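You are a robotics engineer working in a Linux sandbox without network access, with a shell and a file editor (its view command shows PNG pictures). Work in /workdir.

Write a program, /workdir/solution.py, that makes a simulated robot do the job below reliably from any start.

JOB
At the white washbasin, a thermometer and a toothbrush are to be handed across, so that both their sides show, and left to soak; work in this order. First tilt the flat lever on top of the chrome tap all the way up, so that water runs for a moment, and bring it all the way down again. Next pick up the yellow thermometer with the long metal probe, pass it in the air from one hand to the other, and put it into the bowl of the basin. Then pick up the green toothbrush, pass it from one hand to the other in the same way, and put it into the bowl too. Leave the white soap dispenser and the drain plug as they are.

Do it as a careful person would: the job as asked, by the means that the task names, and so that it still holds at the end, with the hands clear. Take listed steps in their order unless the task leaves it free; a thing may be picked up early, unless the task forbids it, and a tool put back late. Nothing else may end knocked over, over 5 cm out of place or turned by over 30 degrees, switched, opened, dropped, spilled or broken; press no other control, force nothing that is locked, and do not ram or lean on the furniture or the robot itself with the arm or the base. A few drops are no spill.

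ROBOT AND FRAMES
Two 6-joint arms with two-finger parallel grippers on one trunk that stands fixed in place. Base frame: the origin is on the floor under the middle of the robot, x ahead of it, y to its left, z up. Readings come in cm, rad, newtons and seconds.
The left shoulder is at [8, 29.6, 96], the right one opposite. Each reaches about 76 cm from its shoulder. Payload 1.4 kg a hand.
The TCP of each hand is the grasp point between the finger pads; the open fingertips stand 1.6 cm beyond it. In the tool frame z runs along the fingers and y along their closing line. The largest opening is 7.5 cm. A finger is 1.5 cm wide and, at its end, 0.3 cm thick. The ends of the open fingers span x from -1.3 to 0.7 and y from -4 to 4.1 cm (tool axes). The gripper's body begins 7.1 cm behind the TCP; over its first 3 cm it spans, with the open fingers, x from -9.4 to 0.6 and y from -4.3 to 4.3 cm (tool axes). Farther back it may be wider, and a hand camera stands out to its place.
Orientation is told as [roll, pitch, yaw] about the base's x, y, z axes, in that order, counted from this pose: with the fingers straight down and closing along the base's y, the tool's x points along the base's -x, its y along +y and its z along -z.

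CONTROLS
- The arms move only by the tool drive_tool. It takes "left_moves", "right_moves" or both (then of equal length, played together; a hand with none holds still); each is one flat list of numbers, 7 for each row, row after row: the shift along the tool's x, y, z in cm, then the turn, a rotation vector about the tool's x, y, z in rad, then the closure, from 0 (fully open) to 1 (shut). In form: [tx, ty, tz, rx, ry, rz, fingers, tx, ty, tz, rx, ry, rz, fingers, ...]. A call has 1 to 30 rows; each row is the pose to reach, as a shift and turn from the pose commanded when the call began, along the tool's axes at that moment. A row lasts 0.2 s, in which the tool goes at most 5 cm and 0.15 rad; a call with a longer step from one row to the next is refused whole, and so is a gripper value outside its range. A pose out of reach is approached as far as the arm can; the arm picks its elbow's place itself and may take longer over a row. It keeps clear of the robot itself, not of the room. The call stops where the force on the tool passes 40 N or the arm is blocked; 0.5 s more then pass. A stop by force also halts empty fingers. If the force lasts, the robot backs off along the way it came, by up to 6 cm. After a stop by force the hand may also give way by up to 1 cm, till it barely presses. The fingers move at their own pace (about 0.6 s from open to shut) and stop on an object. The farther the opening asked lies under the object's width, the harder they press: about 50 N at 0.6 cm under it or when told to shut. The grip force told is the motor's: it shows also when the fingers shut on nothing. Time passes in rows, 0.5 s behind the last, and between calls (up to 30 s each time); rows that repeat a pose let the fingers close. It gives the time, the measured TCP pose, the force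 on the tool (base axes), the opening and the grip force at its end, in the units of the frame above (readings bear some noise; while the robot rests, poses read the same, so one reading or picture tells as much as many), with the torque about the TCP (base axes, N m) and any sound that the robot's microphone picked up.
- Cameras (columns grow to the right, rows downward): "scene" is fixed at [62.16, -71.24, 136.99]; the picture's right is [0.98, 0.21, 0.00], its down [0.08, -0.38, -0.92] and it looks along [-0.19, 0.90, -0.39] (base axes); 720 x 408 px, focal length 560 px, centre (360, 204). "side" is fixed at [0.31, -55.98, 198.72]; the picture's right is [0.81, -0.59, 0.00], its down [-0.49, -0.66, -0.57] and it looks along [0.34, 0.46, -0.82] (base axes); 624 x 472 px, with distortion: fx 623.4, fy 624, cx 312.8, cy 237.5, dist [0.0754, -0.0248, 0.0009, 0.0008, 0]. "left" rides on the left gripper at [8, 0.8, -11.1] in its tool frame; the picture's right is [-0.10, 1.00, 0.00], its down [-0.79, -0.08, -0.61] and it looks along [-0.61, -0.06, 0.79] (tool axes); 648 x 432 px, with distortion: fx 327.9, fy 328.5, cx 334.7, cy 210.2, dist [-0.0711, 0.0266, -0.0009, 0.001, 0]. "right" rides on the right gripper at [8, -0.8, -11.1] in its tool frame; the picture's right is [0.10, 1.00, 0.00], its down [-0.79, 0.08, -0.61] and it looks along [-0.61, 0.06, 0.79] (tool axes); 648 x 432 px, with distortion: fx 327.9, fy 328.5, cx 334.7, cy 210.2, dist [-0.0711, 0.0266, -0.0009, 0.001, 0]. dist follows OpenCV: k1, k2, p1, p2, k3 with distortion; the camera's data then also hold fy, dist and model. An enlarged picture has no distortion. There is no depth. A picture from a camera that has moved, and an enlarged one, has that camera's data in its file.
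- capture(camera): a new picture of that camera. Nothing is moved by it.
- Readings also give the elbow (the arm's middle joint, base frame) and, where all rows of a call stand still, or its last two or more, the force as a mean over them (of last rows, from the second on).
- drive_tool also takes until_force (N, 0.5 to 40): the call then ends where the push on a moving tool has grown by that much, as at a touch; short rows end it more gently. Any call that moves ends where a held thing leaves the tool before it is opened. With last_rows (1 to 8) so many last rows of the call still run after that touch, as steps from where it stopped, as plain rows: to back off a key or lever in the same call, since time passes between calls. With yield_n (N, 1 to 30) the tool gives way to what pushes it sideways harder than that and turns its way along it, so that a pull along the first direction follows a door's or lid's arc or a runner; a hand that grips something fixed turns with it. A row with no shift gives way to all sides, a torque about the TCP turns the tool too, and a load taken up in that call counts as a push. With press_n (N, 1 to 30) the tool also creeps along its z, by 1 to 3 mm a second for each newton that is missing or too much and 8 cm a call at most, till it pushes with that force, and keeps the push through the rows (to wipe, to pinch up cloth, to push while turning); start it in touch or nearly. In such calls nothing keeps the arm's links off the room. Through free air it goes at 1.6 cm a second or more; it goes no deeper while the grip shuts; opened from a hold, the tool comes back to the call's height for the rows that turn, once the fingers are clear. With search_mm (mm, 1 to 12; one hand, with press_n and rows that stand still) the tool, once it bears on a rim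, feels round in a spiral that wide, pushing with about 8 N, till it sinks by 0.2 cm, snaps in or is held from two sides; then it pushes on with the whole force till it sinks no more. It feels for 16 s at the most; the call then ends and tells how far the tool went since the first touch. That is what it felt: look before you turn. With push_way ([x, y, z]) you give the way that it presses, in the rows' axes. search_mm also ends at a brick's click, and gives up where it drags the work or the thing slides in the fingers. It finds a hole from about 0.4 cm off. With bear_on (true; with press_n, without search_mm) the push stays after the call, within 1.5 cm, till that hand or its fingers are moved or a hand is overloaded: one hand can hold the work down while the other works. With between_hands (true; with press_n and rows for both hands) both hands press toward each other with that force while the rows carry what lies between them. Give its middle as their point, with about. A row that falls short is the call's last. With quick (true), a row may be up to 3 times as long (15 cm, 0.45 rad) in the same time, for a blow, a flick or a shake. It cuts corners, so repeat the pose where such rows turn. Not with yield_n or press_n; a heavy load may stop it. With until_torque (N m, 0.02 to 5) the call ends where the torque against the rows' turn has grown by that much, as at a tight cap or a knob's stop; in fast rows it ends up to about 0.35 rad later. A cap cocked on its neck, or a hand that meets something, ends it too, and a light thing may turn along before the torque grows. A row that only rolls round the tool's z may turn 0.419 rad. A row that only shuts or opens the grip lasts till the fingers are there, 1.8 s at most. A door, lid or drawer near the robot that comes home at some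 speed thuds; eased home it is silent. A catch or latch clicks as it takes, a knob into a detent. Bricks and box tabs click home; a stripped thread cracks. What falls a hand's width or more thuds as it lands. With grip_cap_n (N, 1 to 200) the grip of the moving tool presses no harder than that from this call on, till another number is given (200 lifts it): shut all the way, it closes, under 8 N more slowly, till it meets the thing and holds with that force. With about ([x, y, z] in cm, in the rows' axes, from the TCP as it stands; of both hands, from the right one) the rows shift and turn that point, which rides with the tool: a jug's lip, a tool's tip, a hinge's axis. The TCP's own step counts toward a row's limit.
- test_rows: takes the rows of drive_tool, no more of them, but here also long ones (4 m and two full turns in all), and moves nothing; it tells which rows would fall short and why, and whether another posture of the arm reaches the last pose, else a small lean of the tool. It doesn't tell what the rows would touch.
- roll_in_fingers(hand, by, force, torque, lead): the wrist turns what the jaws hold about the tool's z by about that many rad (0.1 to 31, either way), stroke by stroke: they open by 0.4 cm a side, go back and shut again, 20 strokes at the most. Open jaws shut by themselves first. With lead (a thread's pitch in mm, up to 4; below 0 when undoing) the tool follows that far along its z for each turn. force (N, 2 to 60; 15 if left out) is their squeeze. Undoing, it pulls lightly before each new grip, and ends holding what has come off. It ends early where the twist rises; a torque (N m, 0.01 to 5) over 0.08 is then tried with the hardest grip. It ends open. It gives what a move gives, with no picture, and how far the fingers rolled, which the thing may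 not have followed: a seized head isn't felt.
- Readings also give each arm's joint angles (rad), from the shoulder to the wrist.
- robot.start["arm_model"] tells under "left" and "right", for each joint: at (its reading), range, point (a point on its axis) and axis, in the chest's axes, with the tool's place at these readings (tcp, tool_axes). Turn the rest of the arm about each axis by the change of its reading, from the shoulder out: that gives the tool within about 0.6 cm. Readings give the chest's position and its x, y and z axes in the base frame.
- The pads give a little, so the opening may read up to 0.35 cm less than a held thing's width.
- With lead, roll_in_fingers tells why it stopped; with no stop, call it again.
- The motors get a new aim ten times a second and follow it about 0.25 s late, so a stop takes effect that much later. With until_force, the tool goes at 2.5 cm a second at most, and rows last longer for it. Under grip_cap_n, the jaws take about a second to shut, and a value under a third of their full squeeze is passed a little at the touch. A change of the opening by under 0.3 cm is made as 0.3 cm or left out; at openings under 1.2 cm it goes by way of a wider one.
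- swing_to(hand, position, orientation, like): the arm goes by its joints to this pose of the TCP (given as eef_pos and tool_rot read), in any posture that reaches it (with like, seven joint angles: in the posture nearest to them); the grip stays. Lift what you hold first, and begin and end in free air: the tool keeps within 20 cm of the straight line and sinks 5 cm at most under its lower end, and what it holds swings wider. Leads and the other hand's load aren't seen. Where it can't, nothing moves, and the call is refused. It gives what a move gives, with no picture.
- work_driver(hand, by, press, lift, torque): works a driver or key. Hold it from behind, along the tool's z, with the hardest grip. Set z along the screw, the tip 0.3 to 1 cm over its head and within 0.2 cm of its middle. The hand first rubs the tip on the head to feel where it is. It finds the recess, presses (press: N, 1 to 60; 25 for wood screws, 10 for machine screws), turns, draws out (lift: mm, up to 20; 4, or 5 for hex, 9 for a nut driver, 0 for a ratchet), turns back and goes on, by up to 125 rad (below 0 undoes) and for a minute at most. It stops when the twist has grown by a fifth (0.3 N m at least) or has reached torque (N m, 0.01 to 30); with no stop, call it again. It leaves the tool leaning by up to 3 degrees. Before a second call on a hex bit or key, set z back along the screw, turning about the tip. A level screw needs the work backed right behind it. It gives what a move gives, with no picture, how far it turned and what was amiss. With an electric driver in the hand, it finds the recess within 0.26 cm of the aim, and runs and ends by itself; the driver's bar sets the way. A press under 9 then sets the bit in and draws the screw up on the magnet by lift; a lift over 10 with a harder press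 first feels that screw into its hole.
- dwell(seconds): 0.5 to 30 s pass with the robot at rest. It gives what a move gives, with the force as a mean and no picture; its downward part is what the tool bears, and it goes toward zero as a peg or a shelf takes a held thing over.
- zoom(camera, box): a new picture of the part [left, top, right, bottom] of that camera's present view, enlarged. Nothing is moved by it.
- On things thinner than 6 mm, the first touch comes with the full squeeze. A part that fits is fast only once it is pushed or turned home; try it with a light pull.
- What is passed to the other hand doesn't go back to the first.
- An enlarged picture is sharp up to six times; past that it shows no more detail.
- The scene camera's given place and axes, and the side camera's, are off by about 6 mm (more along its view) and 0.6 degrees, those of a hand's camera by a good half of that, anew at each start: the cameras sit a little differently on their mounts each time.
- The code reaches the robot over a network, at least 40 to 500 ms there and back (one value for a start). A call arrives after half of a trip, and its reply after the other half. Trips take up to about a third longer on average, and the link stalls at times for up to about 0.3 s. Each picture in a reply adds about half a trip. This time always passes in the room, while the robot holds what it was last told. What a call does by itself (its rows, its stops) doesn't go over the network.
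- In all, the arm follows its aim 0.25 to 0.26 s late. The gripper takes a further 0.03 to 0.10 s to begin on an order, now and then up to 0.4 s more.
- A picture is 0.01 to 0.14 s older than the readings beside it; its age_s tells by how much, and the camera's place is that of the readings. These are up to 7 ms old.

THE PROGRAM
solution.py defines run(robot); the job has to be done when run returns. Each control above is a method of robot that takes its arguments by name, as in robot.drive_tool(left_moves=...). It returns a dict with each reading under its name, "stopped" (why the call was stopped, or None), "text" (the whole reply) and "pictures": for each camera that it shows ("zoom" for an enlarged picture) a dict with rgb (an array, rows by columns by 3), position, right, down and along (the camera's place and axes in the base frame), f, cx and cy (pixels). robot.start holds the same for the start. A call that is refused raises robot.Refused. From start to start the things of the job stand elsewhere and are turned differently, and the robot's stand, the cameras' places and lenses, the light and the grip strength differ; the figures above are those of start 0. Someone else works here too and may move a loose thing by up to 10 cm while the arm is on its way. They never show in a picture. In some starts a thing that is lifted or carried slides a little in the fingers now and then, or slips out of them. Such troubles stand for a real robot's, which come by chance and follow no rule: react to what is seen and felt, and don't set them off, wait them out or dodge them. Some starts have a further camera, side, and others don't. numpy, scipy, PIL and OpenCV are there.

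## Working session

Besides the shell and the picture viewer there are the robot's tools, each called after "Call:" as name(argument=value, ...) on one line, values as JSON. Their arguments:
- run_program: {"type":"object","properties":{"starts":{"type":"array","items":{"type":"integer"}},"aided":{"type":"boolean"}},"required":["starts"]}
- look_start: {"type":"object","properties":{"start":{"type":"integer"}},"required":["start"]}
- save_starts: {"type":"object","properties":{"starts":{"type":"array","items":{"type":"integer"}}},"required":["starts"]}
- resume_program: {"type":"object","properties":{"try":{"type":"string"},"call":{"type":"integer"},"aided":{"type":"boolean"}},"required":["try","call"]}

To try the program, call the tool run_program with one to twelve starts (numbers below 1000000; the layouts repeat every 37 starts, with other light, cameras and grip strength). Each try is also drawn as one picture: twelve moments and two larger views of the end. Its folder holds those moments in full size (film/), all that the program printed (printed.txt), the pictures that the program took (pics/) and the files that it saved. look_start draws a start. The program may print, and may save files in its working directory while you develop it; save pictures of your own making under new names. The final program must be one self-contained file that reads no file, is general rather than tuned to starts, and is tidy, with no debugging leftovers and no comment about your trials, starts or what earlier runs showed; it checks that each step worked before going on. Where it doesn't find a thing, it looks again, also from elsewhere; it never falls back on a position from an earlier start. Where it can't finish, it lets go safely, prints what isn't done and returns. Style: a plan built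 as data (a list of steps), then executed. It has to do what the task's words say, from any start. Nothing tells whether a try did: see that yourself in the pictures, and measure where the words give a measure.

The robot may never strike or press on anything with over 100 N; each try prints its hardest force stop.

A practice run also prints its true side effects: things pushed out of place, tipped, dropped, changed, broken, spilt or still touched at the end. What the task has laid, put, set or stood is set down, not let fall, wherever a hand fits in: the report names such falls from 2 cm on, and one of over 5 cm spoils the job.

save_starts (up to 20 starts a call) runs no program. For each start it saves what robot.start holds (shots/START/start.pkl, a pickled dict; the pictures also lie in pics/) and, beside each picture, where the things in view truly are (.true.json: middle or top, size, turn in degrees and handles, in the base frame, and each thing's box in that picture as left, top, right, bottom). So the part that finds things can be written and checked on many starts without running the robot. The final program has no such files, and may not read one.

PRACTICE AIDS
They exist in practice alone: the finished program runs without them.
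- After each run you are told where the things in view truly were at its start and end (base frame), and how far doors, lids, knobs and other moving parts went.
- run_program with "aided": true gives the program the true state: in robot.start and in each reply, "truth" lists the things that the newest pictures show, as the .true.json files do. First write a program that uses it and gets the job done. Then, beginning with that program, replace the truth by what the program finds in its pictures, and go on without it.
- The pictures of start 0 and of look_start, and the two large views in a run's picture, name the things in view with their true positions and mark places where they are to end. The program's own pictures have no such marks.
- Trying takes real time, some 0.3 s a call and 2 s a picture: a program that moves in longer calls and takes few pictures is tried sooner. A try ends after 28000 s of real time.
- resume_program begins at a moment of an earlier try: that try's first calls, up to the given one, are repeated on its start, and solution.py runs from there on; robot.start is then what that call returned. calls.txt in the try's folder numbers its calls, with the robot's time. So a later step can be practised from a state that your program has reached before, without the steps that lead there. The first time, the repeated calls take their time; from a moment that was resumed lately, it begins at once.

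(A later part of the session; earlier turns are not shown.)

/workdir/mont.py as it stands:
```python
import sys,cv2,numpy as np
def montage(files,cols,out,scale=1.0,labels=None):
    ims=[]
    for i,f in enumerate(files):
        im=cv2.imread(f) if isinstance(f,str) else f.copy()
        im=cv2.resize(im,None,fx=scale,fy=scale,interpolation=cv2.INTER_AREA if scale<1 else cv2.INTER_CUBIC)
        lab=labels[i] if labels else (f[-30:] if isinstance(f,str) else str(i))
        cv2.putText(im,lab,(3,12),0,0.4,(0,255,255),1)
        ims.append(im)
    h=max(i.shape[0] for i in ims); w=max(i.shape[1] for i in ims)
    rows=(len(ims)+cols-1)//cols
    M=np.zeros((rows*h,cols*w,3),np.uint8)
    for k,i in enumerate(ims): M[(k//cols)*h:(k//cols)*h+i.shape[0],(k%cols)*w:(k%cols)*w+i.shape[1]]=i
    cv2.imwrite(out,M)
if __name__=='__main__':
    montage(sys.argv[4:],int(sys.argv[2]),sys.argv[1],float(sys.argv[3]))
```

View /workdir/v/a.png

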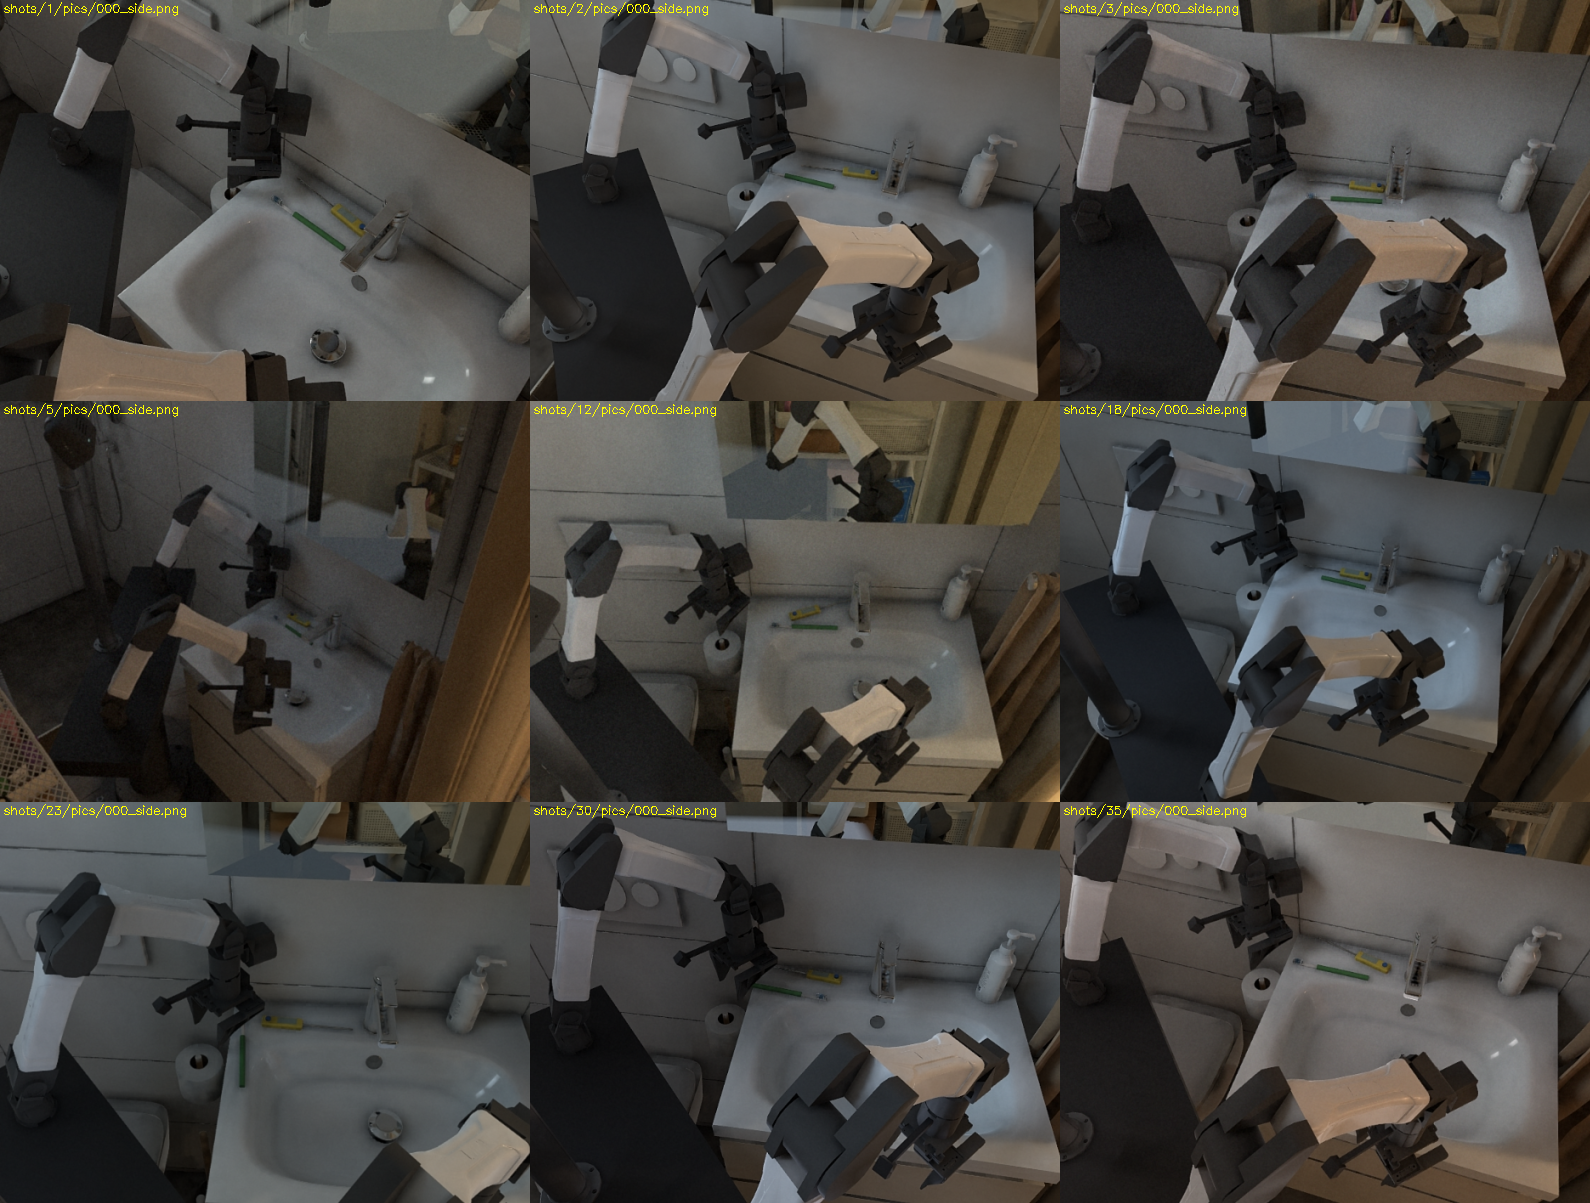

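View /workdir/v/b.png

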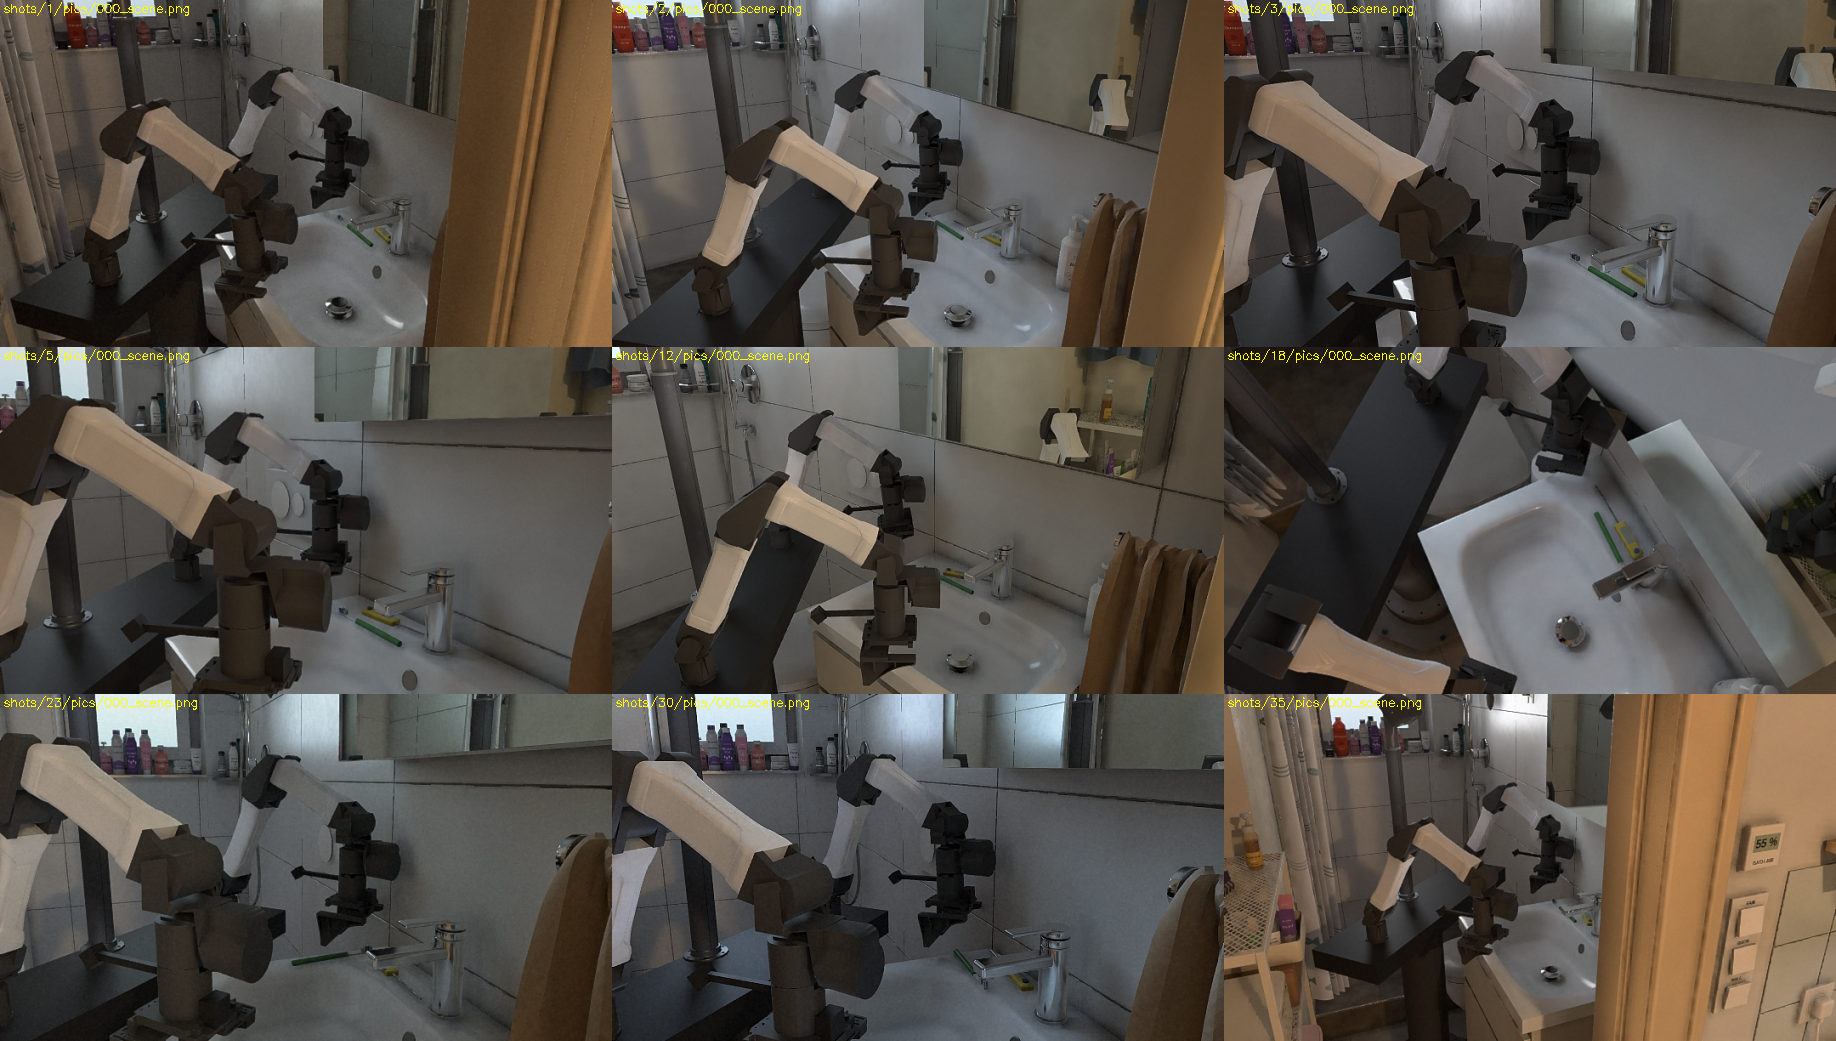

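```bash
cd /workdir; cat > lib.py <<'E'
import json,pickle,numpy as np,cv2
from scipy.spatial.transform import Rotation as Rot
R0=np.diag([-1.,1,-1])
def rpy2R(r): return Rot.from_euler('xyz',r).as_matrix()@R0
def R2rpy(R): return Rot.from_matrix(R@R0).as_euler('xyz')
def rv(v): return Rot.from_rotvec(v).as_matrix()
def unit(v): v=np.asarray(v,float); return v/np.linalg.norm(v)
class Cam:
    def __init__(s,p):
        s.p=np.array(p['position'],float); R=np.array([p['right'],p['down'],p['along']],float).T
        U,_,V=np.linalg.svd(R); s.R=U@V
        s.K=np.array([[p['f'],0,p['cx']],[0,p.get('fy',p['f']),p['cy']],[0,0,1.]]); s.d=np.array(p.get('dist',np.zeros(5)),float); s.rgb=p.get('rgb')
    def proj(s,P):
        X=(np.atleast_2d(P)-s.p)@s.R
        x=X[:,:2]/np.maximum(X[:,2:],1e-3); r2=np.minimum((x**2).sum(1),2.0); k1,k2,p1,p2,k3=s.d
        f=1+k1*r2+k2*r2**2+k3*r2**3
        xd=np.c_[x[:,0]*f+2*p1*x[:,0]*x[:,1]+p2*(r2+2*x[:,0]**2),x[:,1]*f+p1*(r2+2*x[:,1]**2)+2*p2*x[:,0]*x[:,1]]
        return xd*[s.K[0,0],s.K[1,1]]+s.K[:2,2]
    def ray(s,uv):
        x=cv2.undistortPoints(np.asarray(uv,float).reshape(-1,1,2),s.K,s.d).reshape(-1,2)
        d=np.c_[x,np.ones(len(x))]@s.R.T
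        return d/np.linalg.norm(d,axis=1)[:,None]
    def onz(s,uv,z):
        d=s.ray(uv); return s.p+d*((z-s.p[2])/d[:,2])[:,None]
def loadpic(png):
    p=json.load(open(png[:-4]+'.json')); p['rgb']=cv2.imread(png)[:,:,::-1].copy(); return Cam(p)
def truth(s):
    T={}
    for c in ['scene','left','right','side']:
        for t in json.load(open(f'/workdir/shots/{s%37}/pics/000_{c}.true.json'))['things']: T[t['name']]=t
    return T
class Frame:
    def __init__(s,o,yaw): s.o=np.array([o[0],o[1],0.]); s.R=rv([0,0,yaw]); s.yaw=yaw
    def w(s,p): return np.asarray(p,float)@s.R.T+s.o
    def l(s,p): return (np.asarray(p,float)-s.o)@s.R
def tapframe(s):
    T=truth(s); return Frame(T['basin tap collar']['centre'],np.radians(T['washbasin']['yaw']))
class Arm:
    def __init__(s,m,chest=(0,0,96)):
        s.ix=[0,1,3,4,5,6]; s.at=np.array(m['at'])[s.ix]; s.rng=np.array(m['range'])[s.ix]
        s.pt=np.array(m['point'])[s.ix]+chest; s.ax=np.array([unit(m['axis'][i]) for i in s.ix]); s.tcp=np.array(m['tcp'])+chest
        U,_,V=np.linalg.svd(np.array(m['tool_axes']).T); s.R=U@V
    def fk(s,q,full=False):
        R=np.eye(3); t=np.zeros(3); P=[];A=[];F=[]
        for i in range(6):
            P.append(R@s.pt[i]+t); A.append(R@s.ax[i])
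            r=cv2.Rodrigues(s.ax[i]*(q[i]-s.at[i]))[0]; t=t+R@(s.pt[i]-r@s.pt[i]); R=R@r; F.append((R,t))
        if full: return R@s.tcp+t,R@s.R,np.array(P),np.array(A),F
        return R@s.tcp+t,R@s.R
    def ik(s,p,R,q=None,it=60):
        q=s.at.copy() if q is None else np.array(q,float)
        for _ in range(it):
            c,Rc,P,A,_F=s.fk(q,True); e=np.r_[p-c,20*cv2.Rodrigues(R@Rc.T)[0].ravel()]
            if np.linalg.norm(e)<0.01: break
            J=np.r_[np.cross(A,c-P).T,20*A.T]; dq=np.linalg.solve(J.T@J+1.0*np.eye(6),J.T@e); dq*=min(1,0.4/np.abs(dq).max())
            q=np.clip(q+dq,s.rng[:,0],s.rng[:,1])
        return q,np.linalg.norm(e)
def arms(s=0):
    d=pickle.load(open(f'/workdir/shots/{s}/start.pkl','rb'))
    return {h:Arm(d['arm_model'][h],d['chest position']) for h in('left','right')}
def tool(z,x):
    z=unit(z); x=unit(np.asarray(x,float)-z*(z@np.asarray(x,float))); return np.c_[x,np.cross(z,x),z]
def line(im,cam,P,col=(0,255,0),sc=1,n=12):
    P=np.array(P,float)
    for a,b in zip(P[:-1],P[1:]):
        Q=a+(b-a)*np.linspace(0,1,n)[:,None]; ok=((Q-cam.p)@cam.R[:,2])>1
        uv=((cam.proj(Q)+0.5)*sc-0.5)[ok]
        if len(uv)>1: cv2.polylines(im,[np.round(np.clip(uv,-5000,5000)*8).astype(np.int32)],False,col,1,cv2.LINE_AA,3)
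def gam(im,g=0.6): return (255*(im/255.)**g).astype(np.uint8)
E
cat > t1.py <<'E'
from lib import *
from mont import montage
ims=[]
for s,c in [(1,'side'),(18,'scene'),(12,'side'),(2,'scene'),(12,'scene'),(23,'side')]:
    cam=loadpic(f'shots/{s}/pics/000_{c}.png'); F=tapframe(s); im=gam(cam.rgb[:,:,::-1].copy())
    line(im,cam,F.w([[-38.5,-30.1,85.8],[-38.5,29.4,85.8],[5.8,29.4,85.8],[5.8,-30.1,85.8],[-38.5,-30.1,85.8]]))
    for z,u in [(120,-8)]:
        line(im,cam,F.w([[5.8,-30,z],[u,-30,z],[u,30,z],[5.8,30,z],[5.8,-30,z]]),(0,0,255)); line(im,cam,F.w([[u,30,z],[u,30,z+30]]),(0,0,255))
    ims.append(im)
montage(ims,3,'v/a.png',0.95)
E
python3 t1.py
```

```text
(no output)
```

View /workdir/v/a.png

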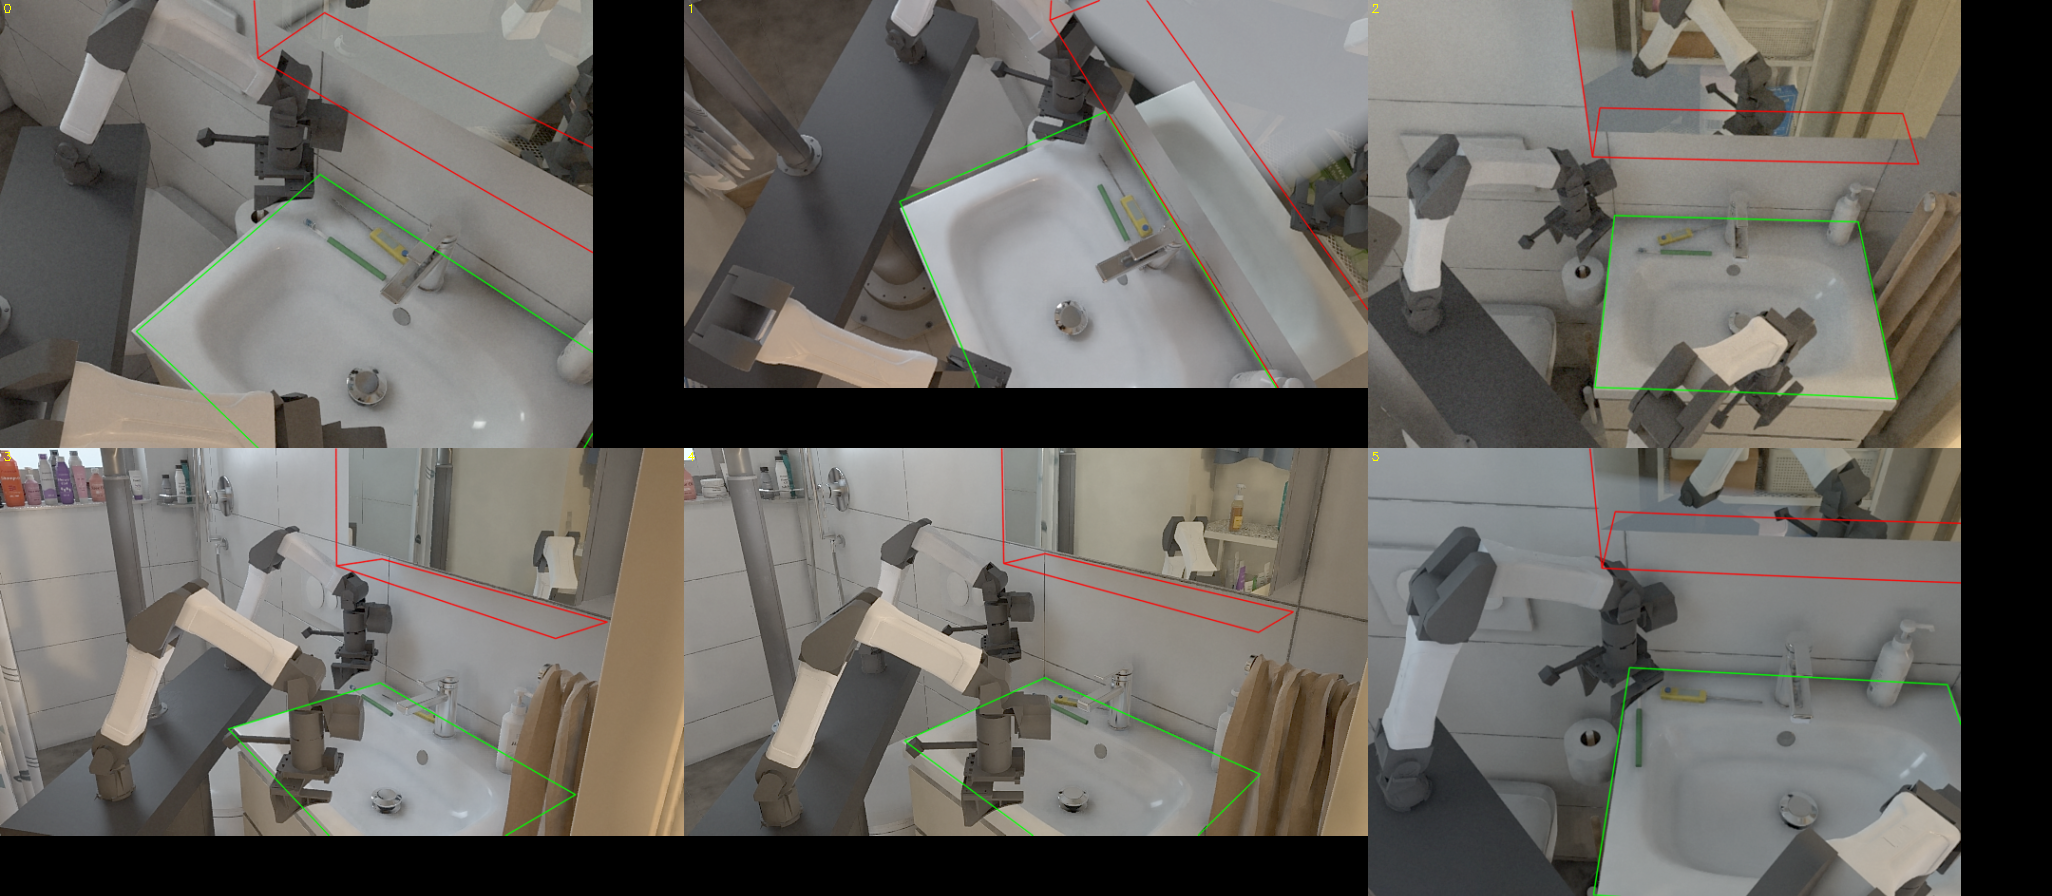

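```bash
cd /workdir; cat >> lib.py <<'E'
def triang(rays):
    A=np.zeros((3,3)); b=np.zeros(3)
    for p,d in rays: M=np.eye(3)-np.outer(d,d); A+=M; b+=M@p
    x=np.linalg.solve(A,b); return x,[round(float(np.linalg.norm(np.cross(x-p,d))),2) for p,d in rays]
E
cat > t2.py <<'E'
from lib import *
r=[]
for s,c,uv in [(2,'scene',(366,116)),(12,'side',(231,138)),(12,'scene',(348,102)),(23,'side',(244,86)),(0,'scene',(365,55)),(0,'side',(269,76))]:
    cam=loadpic(f'shots/{s}/pics/000_{c}.png'); F=tapframe(s); r.append((F.l(cam.p),cam.ray([uv])[0]@F.R))
print(triang(r))
A=arms()
np.set_printoptions(precision=2,suppress=True)
for s in (0,1):
  F=tapframe(s)
  for h in A: print(h,F.l(A[h].pt[0]),F.l(A[h].tcp))
T=truth(0);F=tapframe(0)
for n in T: print(n,F.l(T[n]['centre']))
for h in A:
    a=A[h]; print(h,(a.pt-a.tcp)@a.R)
E
python3 t2.py
```

```text
(array([ -4.47905341,  30.80057485, 123.20912585]), [2.01, 0.16, 0.7, 0.44, 1.66, 0.62])
left [-23.67  66.96  91.9 ] [-5.95 38.2  88.56]
right [-66.1   24.54  91.9 ] [-42.44   0.44  88.44]
left [-23.74  61.94  91.9 ] [-6.02 33.18 88.56]
right [-66.17  19.52  91.9 ] [-42.51  -4.58  88.44]
basin tap lever [ -1.7  -0.  100.6]
bath thermometer [ 2.9  17.89 86.3 ]
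washbasin [-16.33  -0.35  79.8 ]
toothbrush [-12.09  24.96  86.6 ]
toilet roll [-1.7  37.48 67.7 ]
flush plate small button [  4.17  53.39 103.8 ]
washstand upper drawer [-28.28  -0.28  67.9 ]
pop-up plug [-17.68  -1.98  77.7 ]
bath thermometer button [ 0.71 10.18 87.3 ]
flush plate large button [  4.24  63.07 103.8 ]
basin tap collar [ 0.   0.  98.9]
left [[ 32.85   7.8   -3.56]
 [ 30.87   7.35  -7.64]
 [ 19.3    4.79 -31.22]
 [ -4.39  -0.05 -24.03]
 [ -8.27  -0.8  -16.63]
 [ -4.4   -0.   -13.1 ]]
right [[ 33.76   0.32  -3.56]
 [ 31.75   0.28  -7.64]
 [ 19.79   0.04 -31.18]
 [ -4.4   -0.05 -24.03]
 [ -8.36  -0.02 -16.63]
 [ -4.41   0.01 -13.1 ]]
```

```bash
cd /workdir; cat > base.py <<'E'
import numpy as np, cv2, pickle, time
from scipy.spatial.transform import Rotation as Rot
np.set_printoptions(precision=2,suppress=True,linewidth=200)
R0=np.diag([-1.,1,-1])
def rpy2R(r): return Rot.from_euler('xyz',r).as_matrix()@R0
def R2rpy(R): return Rot.from_matrix(R@R0).as_euler('xyz')
def rv(v): return Rot.from_rotvec(v).as_matrix()
def unit(v): v=np.asarray(v,float); return v/np.linalg.norm(v)
def tool(z,x):
    z=unit(z); x=unit(np.asarray(x,float)-z*(z@np.asarray(x,float))); return np.c_[x,np.cross(z,x),z]
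class Frame:
    def __init__(s,o,yaw): s.o=np.array([o[0],o[1],0.]); s.R=rv([0,0,yaw]); s.yaw=yaw
    def w(s,p): return np.asarray(p,float)@s.R.T+s.o
    def l(s,p): return (np.asarray(p,float)-s.o)@s.R
class Bot:
    def __init__(s,robot):
        s.r=robot; s.last=robot.start; s.log=[]
        s.cmd={h:s.pose(h) for h in('left','right')}; s.grip={'left':0.,'right':0.}
        s.T={}; s.note(robot.start,'start')
        s.F=Frame(s.T['basin tap collar']['centre'],np.radians(45)) if s.T else None
    def note(s,r,tag):
        tr=r.get('truth')
        if tr:
            for t in (tr['things'] if isinstance(tr,dict) and 'things' in tr else tr): s.T[t['name']]=t
        s.log.append((tag,{k:(v if k!='pictures' else {c:{a:b for a,b in p.items() if a!='rgb'} for c,p in v.items()}) for k,v in r.items()},{h:s.cmd[h] for h in s.cmd}))
        pickle.dump(s.log,open('log.pkl','wb'))
        if 'left_eef_pos' in r: s.last=r
        return r
    def pose(s,h): return np.array(s.last[h+'_eef_pos']),rpy2R(s.last[h+'_tool_rot'])
    def rows(s,h,p,R,g,n):
        p0,Ra=s.cmd[h]; d=Ra.T@(p-p0); w=Rot.from_matrix(Ra.T@R).as_rotvec()
        return [float(x) for k in range(1,n+1) for x in (*(d*k/n),*(w*k/n),g)]
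    def move(s,h,p,R,g=None,step=3.,local=True,tag='move',**kw):
        if local: p=s.F.w(p); R=s.F.R@R
        if g is not None: s.grip[h]=g
        p0,Ra=s.cmd[h]; n=int(np.ceil(max(np.linalg.norm(p-p0)/step,Rot.from_matrix(Ra.T@R).magnitude()/0.12,1)))
        r=s.r.drive_tool(**{h+'_moves':s.rows(h,p,R,s.grip[h],n)},**kw); s.cmd[h]=(p,R); s.note(r,tag)
        m,Rm=s.pose(h)
        print(tag,h,'t',r['time'],'at',s.F.l(m),'err',(m-p)@s.F.R,np.degrees(Rot.from_matrix(Rm@R.T).as_rotvec())@s.F.R,'F',np.array(r[h+'_contact_force'])@s.F.R,'w',r[h+'_grip_width'],'q',np.array(r[h+'_joint angles']),'stop',r['stopped'],list(r['pictures']))
        if r['stopped']: s.cmd[h]=(m,Rm); print(r['text'])
        return r
    def cap(s,c): return s.note(s.r.capture(camera=c),'cap')
    def zoom(s,c,P,half):
        r=s.cap(c); p=r['pictures'][c]; X=np.array([p['right'],p['down'],p['along']])@(np.asarray(P)-p['position'])
        u,v=p['cx']+p['f']*X[0]/X[2],p['cy']+p['f']*X[1]/X[2]; H,W=p['rgb'].shape[:2]; hx=half*p['f']/X[2]; hy=hx*H/W
        try: return s.note(s.r.zoom(camera=c,box=[int(max(0,u-hx)),int(max(0,v-hy)),int(min(W,u+hx)),int(min(H,v+hy))]),'zoom')
        except Exception as e: print('zoom',e)
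E
cat > e1.py <<'E'
def run(robot):
    b=Bot(robot); F=b.F
    print(type(robot.start['truth']),str(robot.start['truth'])[:300])
    sn=lambda a:np.sin(np.radians(a)); cs=lambda a:np.cos(np.radians(a))
    r=b.move('right',[-42,0,100],tool([0,0,-1],[-1,0.5,0])); print(r['text']); print([k for k in r])
    b.move('right',[-36,0,108],tool([sn(15),0,-cs(15)],[-1,0,0]))
    b.move('left',[-7,36,100],tool([0,0,-1],[-.5,1,0]))
    b.move('left',[-6,24,100],tool([0,0,-1],[0,1,0]))
    r=b.zoom('left',b.T['bath thermometer']['centre'],11); print(r['text']); print([k for k in r])
    b.zoom('left',b.T['toothbrush']['centre'],11)
    b.zoom('left',F.w([-3,0,95]),14)
    b.move('left',[-8,36,100],tool([0,0,-1],[-.3,1,0]))
    b.move('right',[-22,0,103],tool([sn(30),0,-cs(30)],[-1,0,0]))
    b.zoom('right',F.w([-3,0,95]),14)
    b.zoom('right',b.T['bath thermometer']['centre'],11)
    b.move('right',[-24,0,100],tool([0,0,-1],[-1,0,0]))
    b.zoom('right',b.T['pop-up plug']['centre'],7)
    b.move('right',[-24,0,104],tool([sn(70),0,-cs(70)],[0,-1,0]))
    b.move('right',[-14,0,103],tool([sn(70),0,-cs(70)],[0,-1,0]))
    b.zoom('right',F.w([-4,0,98]),12)
    b.zoom('scene',F.w([-4,0,96]),14)
    b.move('right',[-26,0,104],tool([sn(70),0,-cs(70)],[0,-1,0]))
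    b.move('right',[-30,-5,102],tool([sn(20),0,-cs(20)],[-1,0,0]))
    # look at the left gripper
    b.move('right',[42,-22,100],tool([0,sn(45),-cs(45)],[0,-1,0]),local=False)
    for x in ([-1,0,0],[0,1,0],[0,-1,0]):
        b.move('left',[40,12,98],tool([0,0,-1],x),local=False) if x!=[0,-1,0] else (b.move('left',[40,12,98],tool([0,0,-1],[-1,0,0]),local=False),b.move('left',[40,12,98],tool([0,0,-1],[-.2,-1,0]),local=False))
        b.zoom('right',[42,12,110],26)
    b.move('left',[40,12,98],tool([0,0,-1],[-.2,-1,0]),local=False,g=0.5)
    b.zoom('right',[42,12,104],14)
E
cat base.py e1.py > solution.py
```

```text
(no output)
```

Call:
run_program(starts=[0], aided=true)

```text
start 0: the program crashed; ended at 35 s after 34 calls; force stops 0; side effects: none; picture: runs/003_start0/film.png
truly, at the start (base frame, cm): basin tap lever middle [68.9, -1.8, 100.6], turned to -0.0 degrees (shut 0.0, open 28.0); bath thermometer middle [59.5, 14.1, 86.3], turned 120.0 degrees; washbasin middle [58.8, -12.4, 79.8], turned 45.0 degrees; toothbrush middle [43.9, 8.5, 86.6], turned -138.0 degrees; toilet roll middle [42.4, 24.7, 67.7], turned 45.0 degrees; flush plate small button middle [35.3, 40.1, 103.8], slid to -0.0 (shut 0.0, open 0.3); washstand upper drawer middle [50.3, -20.8, 67.9], slid to 0.0 (shut 0.0, open 26.0); pop-up plug middle [59.0, -14.5, 77.7], slid to 0.0 (shut 0.0, open 1.4); bath thermometer button middle [63.4, 7.1, 87.3], slid to -0.0 (shut 0.0, open 0.3); flush plate large button middle [28.5, 47.0, 103.8], slid to -0.0 (shut 0.0, open 0.3); basin tap collar middle [70.1, -0.6, 98.9], turned to -0.0 degrees (shut -45.0, open 45.0)
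truly, at the end (base frame, cm): basin tap lever middle [68.9, -1.8, 100.6], turned to -0.0 degrees (shut 0.0, open 28.0); bath thermometer middle [59.5, 14.1, 86.3], turned 120.0 degrees; washbasin middle [58.8, -12.4, 79.8], turned 45.0 degrees; toothbrush middle [43.9, 8.5, 86.6], turned -138.0 degrees; pop-up plug middle [59.0, -14.5, 77.7], slid to 0.0 (shut 0.0, open 1.4); bath thermometer button middle [63.4, 7.1, 87.3], slid to -0.0 (shut 0.0, open 0.3); washstand upper drawer middle [50.3, -20.8, 67.9], slid to 0.0 (shut 0.0, open 26.0); toilet roll middle [42.4, 24.7, 67.7], turned 45.0 degrees; basin tap collar middle [70.1, -0.6, 98.9], turned to -0.0 degrees (shut -45.0, open 45.0)
truly, parts that move: basin tap lever turns from 0 (shut) to 28 (open) degrees: -0 at the start, -0 to -0 on the way, -0 at the end; flush plate small button slides from 0 (shut) to 3 (open) mm: -0 at the start, -0 to -0 on the way, -0 at the end; washstand upper drawer slides from 0 (shut) to 260 (open) mm: 0 at the start, 0 to 0 on the way, 0 at the end; pop-up plug slides from 0 (shut) to 14 (open) mm: 0 at the start, 0 to 0 on the way, 0 at the end; bath thermometer button slides from 0 (shut) to 3 (open) mm: -0 at the start, -0 to -0 on the way, -0 at the end; flush plate large button slides from 0 (shut) to 3 (open) mm: -0 at the start, -0 to -0 on the way, -0 at the end; basin tap collar turns from -45 (shut) to 45 (open) degrees: -0 at the start, -0 to -0 on the way, -0 at the end; white hand soap dispenser pump slides from 0 (shut) to 14 (open) mm: -0 at the start, -0 to -0 on the way, -0 at the end
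8] stop None []
move right t 29.0 at [-38.22   4.04  92.07] err [-3.22 -0.7  -7.93] [ -0.78  -4.51 -19.86] F [ 3.04 -3.75 -0.3 ] w 7.5 q [-0.11  0.1   0.    2.07  0.67  0.77 -1.23] stop None []
move left t 30.4 at [-9.6  34.86 96.66] err [ 2.77  4.67 -1.34] [ 3.58  2.88 -9.57] F [-0.49 -0.78  1.4 ] w 7.5 q [0.34 0.56 0.   1.17 1.49 1.56 0.18] stop stopped in row 4 (left hand): the arm was blocked; the commanded pose is now the measured one []
time: 30.4
left_eef_pos: [38.66, 17.26, 96.66]
left_tool_rot: [0.002, 0.08, -0.167]
left_contact_force: [0.2, -0.9, 1.4]
left_ft_torque: [0.01, -0.04, 0.02]
left_grip_width: 7.5
left_grip_force: 0.0
left_joint angles: [0.344, 0.564, 0.0, 1.173, 1.485, 1.559, 0.176]
left_elbow: [21.1, 24.61, 118.31]
right_eef_pos: [40.21, -24.77, 92.04]
right_tool_rot: [-0.082, -0.84, 1.283]
right_contact_force: [0.1, -0.4, -0.9]
right_ft_torque: [0.0, -0.02, 0.03]
right_grip_width: 7.5
right_grip_force: 0.3
right_joint angles: [-0.112, 0.098, 0.0, 2.072, 0.665, 0.773, -1.227]
right_elbow: [10.51, -30.5, 122.29]
left joints allow a turn about the tool's z of: [2.269, -1.92]
the left forearm leant on something, up to 22 N
chest position: [0.01, 0.01, 95.99]
chest axes: [[1.0, 0.0, 0.0], [0.0, 1.0, 0.0], [0.0, 0.0, 1.0]]
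hardest press of base, trunk or arm so far: 36 N
stops so far: 4
stopped in row 4 (left hand): the arm was blocked; the commanded pose is now the measured one
move left t 34.3 at [-12.2   30.4   97.55] err [ 0.18  0.21 -0.45] [0.89 0.25 0.62] F [ 1.84 -9.48  2.7 ] w 7.5 q [ 0.58  0.56  0.    1.13  1.47  1.57 -0.98] stop None []
Traceback (most recent call last):
  File "solution.py", line 74, in run
    b.move('left',[40,12,98],tool([0,0,-1],x),local=False) if x!=[0,-1,0] else (b.move('left',[40,12,98],tool([0,0,-1],[-1,0,0]),local=False),b.move('left',[40,12,98],tool([0,0,-1],[-.2,-1,0]),local=False))
                                                                                ~~~~~~^^^^^^^^^^^^^^^^^^^^^^^^^^^^^^^^^^^^^^^^^^^^^^^^^^^^^^^
  File "solution.py", line 36, in move
    p0,Ra=s.cmd[h]; n=int(np.ceil(max(np.linalg.norm(p-p0)/step,Rot.from_matrix(Ra.T@R).magnitude()/0.12,1)))
                                                     ~^~~
TypeError: unsupported operand type(s) for -: 'list' and 'list'
```

```bash
cd /workdir; ls runs/003_start0 runs/003_start0/pics | tr '\n' ' '; grep -v -E '^(left_|right_|chest|time)' runs/003_start0/printed.txt | cut -c1-330 | head -60; cat runs/003_start0/calls.txt | cut -c1-60 | tr '\n' ';'
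```

```text
runs/003_start0: calls.txt film film.png log.pkl pics printed.txt solution.py  runs/003_start0/pics: 000_left.json 000_left.png 000_right.json 000_right.png 000_scene.json 000_scene.png 000_side.json 000_side.png 006_left.json 006_left.png 007_zoom.json 007_zoom.png 008_left.json 008_left.png 009_zoom.json 009_zoom.png 010_left.json 010_left.png 011_zoom.json 011_zoom.png 015_right.json 015_right.png 016_zoom.json 016_zoom.png 017_right.json 017_right.png 018_zoom.json 018_zoom.png 020_right.json 020_right.png 021_zoom.json 021_zoom.png 025_right.json 025_right.png 026_zoom.json 026_zoom.png 027_scene.json 027_scene.png 028_zoom.json 028_zoom.png 034_right.json 034_right.png 035_zoom.json 035_zoom.png 038_right.json 038_right.png 039_zoom.json 039_zoom.png <class 'list'> [{'name': 'basin tap lever', 'centre': [68.9, -1.8, 100.6], 'handles': [[65.3, -5.4, 101.0]], 'moves': 'turns', 'axis': [-0.71, 0.71, 0.0], 'pivot': [71.0, 0.3, 100.0], 'now': -0.0, 'shut_open': [0.0, 28.0]}, {'name': 'bath thermometer', 'centre': [59.5, 14.1, 86.3], 'size': [18.8, 2.6, 1.4], 'yaw':
move right t 1.5 at [-42.19   0.02 100.09] err [-0.19  0.02  0.09] [-0.21 -0.02 -0.56] F [-6.01  4.88 -4.1 ] w 7.5 q [ 0.02  0.45  0.    1.18  1.5   1.57 -0.29] stop None []
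right joints allow a turn about the tool's z of: [2.443, -1.745]
['stopped', 'text', 'time', 'left_eef_pos', 'left_tool_rot', 'left_contact_force', 'left_ft_torque', 'left_grip_width', 'left_grip_force', 'left_joint angles', 'left_elbow', 'right_eef_pos', 'right_tool_rot', 'right_contact_force', 'right_ft_torque', 'right_grip_width', 'right_grip_force', 'right_joint angles', 'right_elbow', "r
move right t 2.6 at [-40.41  -0.01 102.03] err [-4.41 -0.01 -5.97] [  1.99  10.57 -19.42] F [-2.33  2.47 -3.  ] w 7.5 q [ 0.06  0.46  0.    1.09  1.53  1.54 -0.39] stop None []
move left t 4.3 at [-6.97 37.18 96.64] err [ 0.03  1.18 -3.36] [1.21 1.13 5.2 ] F [-0.14  1.56 -0.4 ] w 7.5 q [0.27 0.47 0.   1.3  1.4  1.56 0.04] stop stopped in row 4 (left hand): the arm was blocked; the commanded pose is now the measured one []
left joints allow a turn about the tool's z of: [2.094, -2.094]
the left forearm leant on something, up to 19 N
stops so far: 1
stopped in row 4 (left hand): the arm was blocked; the commanded pose is now the measured one
move left t 5.3 at [-6.88 37.1  96.59] err [-0.88 13.1  -3.41] [ 1.62  0.88 31.31] F [ 0.14 -1.27  0.2 ] w 7.5 q [0.27 0.48 0.   1.29 1.41 1.56 0.03] stop stopped in row 2 (left hand): the arm was blocked; the commanded pose is now the measured one []
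left hand out of reach, approached as far as the arm can: row 2 (row 2: joint 4 at its end (1 is at the shoulder); short by 0.8 cm and 0.035 rad)
left joints allow a turn about the tool's z of: [2.094, -2.094]
the left forearm leant on something, up to 20 N
stops so far: 2
stopped in row 2 (left hand): the arm was blocked; the commanded pose is now the measured one
3.07 times; it has an f, cx and cy of its own
['stopped', 'text', '3.07 times; it has an f, cx and cy of its own', 'truth', 'pictures']
move left t 8.9 at [-7.19 38.53 96.84] err [ 0.81  2.53 -3.16] [5.46 3.09 6.75] F [0.42 1.98 0.2 ] w 7.5 q [ 0.27  0.5   0.    1.27  1.48  1.57 -0.11] stop stopped in row 3 (left hand): the arm was blocked (forearm on something outside); the commanded pose is now the measured one []
left joints allow a turn about the tool's z of: [1.92, -2.269]
the left forearm leant on something, up to 40 N
hardest press of base, trunk or arm so far: 36 N
stops so far: 3
stopped in row 3 (left hand): the arm was blocked (forearm on something outside); the commanded pose is now the measured one
move right t 10.8 at [-28.67  -4.33  94.78] err [-6.67 -4.33 -8.22] [  1.46  10.77 -19.38] F [ 0.21 -1.2   1.  ] w 7.5 q [ 0.12  0.68  0.    1.04  1.1   1.47 -0.31] stop None []
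move right t 13.5 at [-29.54  -3.9   93.34] err [-5.54 -3.9  -6.66] [ -0.79  -6.05 -19.19] F [-9.26  6.01 -3.6 ] w 7.5 q [ 0.14  0.97  0.    0.56  1.51  1.53 -0.31] stop None []
move right t 18.2 at [-29.9   -3.68  97.52] err [-5.9  -3.68 -6.48] [ -0.76  -5.38 -19.71] F [-0.   -0.85  4.2 ] w 7.5 q [ 0.09  0.11  0.    2.52 -0.79  1.23 -1.66] stop None []
move right t 19.8 at [-20.73  -7.01  97.51] err [-6.73 -7.01 -5.49] [ -1.36  -5.57 -19.28] F [-5.44  2.33  0.8 ] w 7.5 q [ 0.18  0.41  0.    2.13 -0.71  1.31 -1.65] stop None []
move right t 22.9 at [-31.59  -3.1   96.73] err [-5.59 -3.1  -7.27] [ -0.34  -4.63 -19.73] F [ 5.02 -2.76 -0.9 ] w 7.5 q [ 0.07  0.08  0.    2.59 -0.81  1.21 -1.67] stop None []
move right t 26.7 at [-37.23  -6.41  94.76] err [-7.23 -1.41 -7.24] [ -1.51  -5.17 -19.24] F [-2.4   4.67 -2.6 ] w 7.5 q [-0.07  0.37  0.    1.53  0.85  1.37 -0.48] stop None []
move right t 29.0 at [-38.22   4.04  92.07] err [-3.22 -0.7  -7.93] [ -0.78  -4.51 -19.86] F [ 3.04 -3.75 -0.3 ] w 7.5 q [-0.11  0.1   0.    2.07  0.67  0.77 -1.23] stop None []
move left t 30.4 at [-9.6  34.86 96.66] err [ 2.77  4.67 -1.34] [ 3.58  2.88 -9.57] F [-0.49 -0.78  1.4 ] w 7.5 q [0.34 0.56 0.   1.17 1.49 1.56 0.18] stop stopped in row 4 (left hand): the arm was blocked; the commanded pose is now the measured one []
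left joints allow a turn about the tool's z of: [2.269, -1.92]
the left forearm leant on something, up to 22 N
hardest press of base, trunk or arm so far: 36 N
stops so far: 4
stopped in row 4 (left hand): the arm was blocked; the commanded pose is now the measured one
move left t 34.3 at [-12.2   30.4   97.55] err [ 0.18  0.21 -0.45] [0.89 0.25 0.62] F [ 1.84 -9.48  2.7 ] w 7.5 q [ 0.58  0.56  0.    1.13  1.47  1.57 -0.98] stop None []
Traceback (most recent call last):
  File "solution.py", line 74, in run
    b.move('left',[40,12,98],tool([0,0,-1],x),local=False) if x!=[0,-1,0] else (b.move('left',[40,12,98],tool([0,0,-1],[-1,0,0]),local=False),b.move('left',[40,12,98],tool([0,0,-1],[-.2,-1,0]),local=False))
                                                                                ~~~~~~^^^^^^^^^^^^^^^^^^^^^^^^^^^^^^^^^^^^^^^^^^^^^^^^^^^^^^^
  File "solution.py", line 36, in move
    p0,Ra=s.cmd[h]; n=int(np.ceil(max(np.linalg.norm(p-p0)/step,Rot.from_matrix(Ra.T@R).magnitude()/0.12,1)))
                                                     ~^~~
TypeError: unsupported operand type(s) for -: 'list' and 'list'
1 1.5 s drive_tool;2 2.6 s drive_tool;3 4.3 s drive_tool;4 5.3 s drive_tool;5 5.5 s capture;6 5.9 s zoom;7 6.2 s capture;8 6.6 s zoom;9 6.9 s capture;10 7.3 s zoom;11 8.9 s drive_tool;12 10.8 s drive_tool;13 11.0 s capture;14 11.4 s zoom;15 11.7 s capture;16 12.1 s zoom;17 13.5 s drive_tool;18 13.8 s capture;19 14.1 s zoom;20 18.2 s drive_tool;21 19.8 s drive_tool;22 20.0 s capture;23 20.4 s zoom;24 20.7 s capture;25 21.1 s zoom;26 22.9 s drive_tool;27 26.7 s drive_tool;28 29.0 s drive_tool;29 30.4 s drive_tool;30 30.7 s capture;31 31.0 s zoom;32 34.3 s drive_tool;33 34.5 s capture;34 34.9 s zoom;
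```

View /workdir/runs/003_start0/film.png

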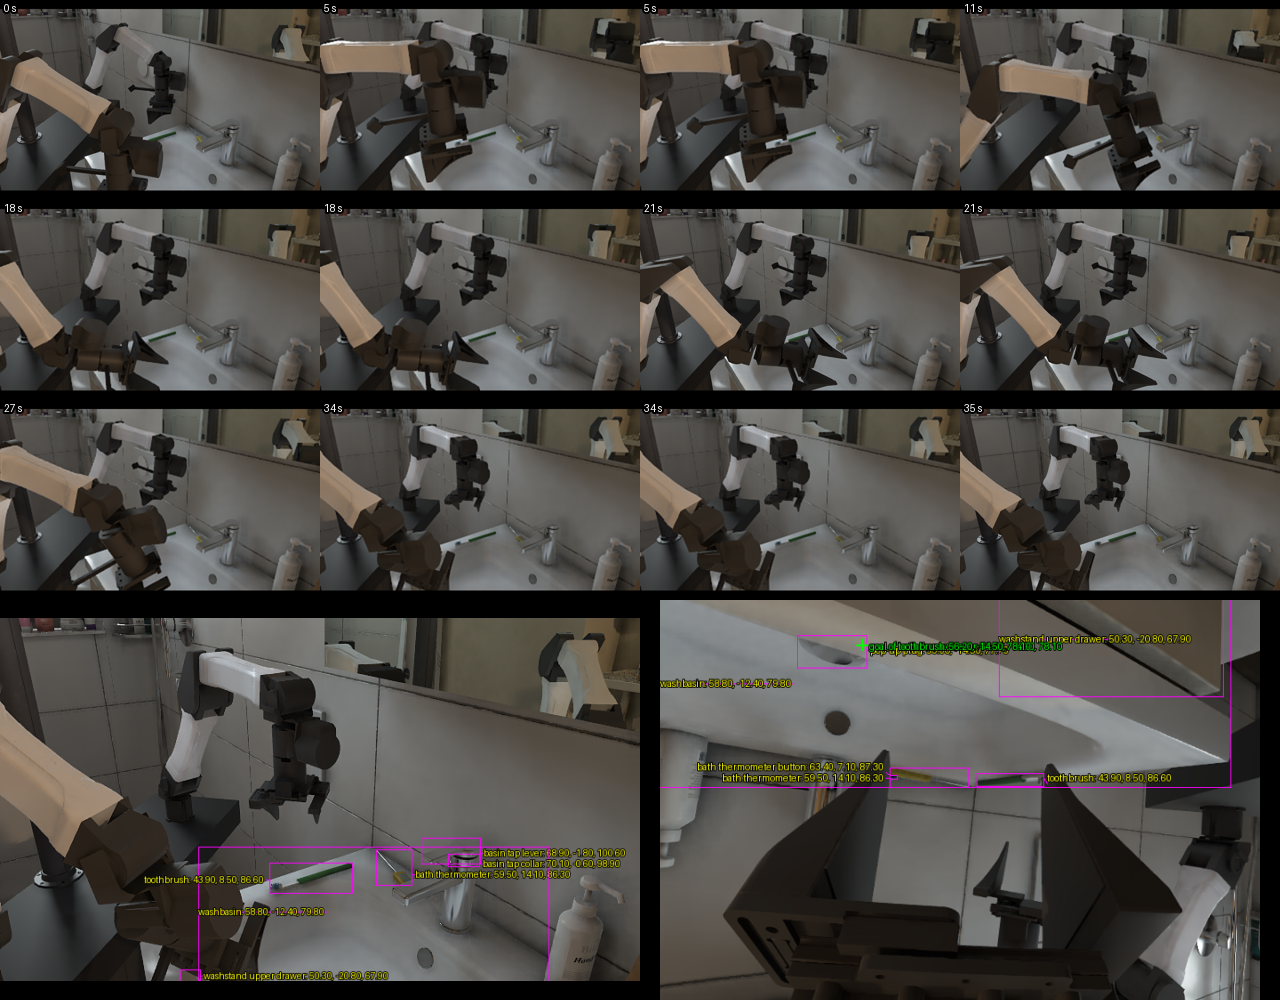

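```bash
cd /workdir; cat > gm.py <<'E'
import sys,cv2
from lib import gam
from mont import montage
montage([gam(cv2.imread(f),0.7) for f in sys.argv[4:]],int(sys.argv[2]),sys.argv[1],float(sys.argv[3]),labels=[f.split('/')[-1] for f in sys.argv[4:]])
E
P=runs/003_start0/pics; python3 gm.py v/a.png 3 0.9 $P/006_left.png $P/007_zoom.png $P/009_zoom.png $P/011_zoom.png $P/015_right.png $P/020_right.png $P/025_right.png $P/026_zoom.png $P/028_zoom.png; cat $P/007_zoom.json; python3 -c "
import cv2;print(cv2.imread('$P/007_zoom.png').shape)"
```

```text
{"position": [31.59, 23.37, 108.14], "right": [0.3314, 0.9434, -0.0103], "down": [0.7663, -0.2628, 0.5863], "along": [0.5504, -0.2023, -0.81], "f": 1005.9, "cx": 304.5, "cy": -103.6, "age_s": 0.034}(436, 648, 3)
```

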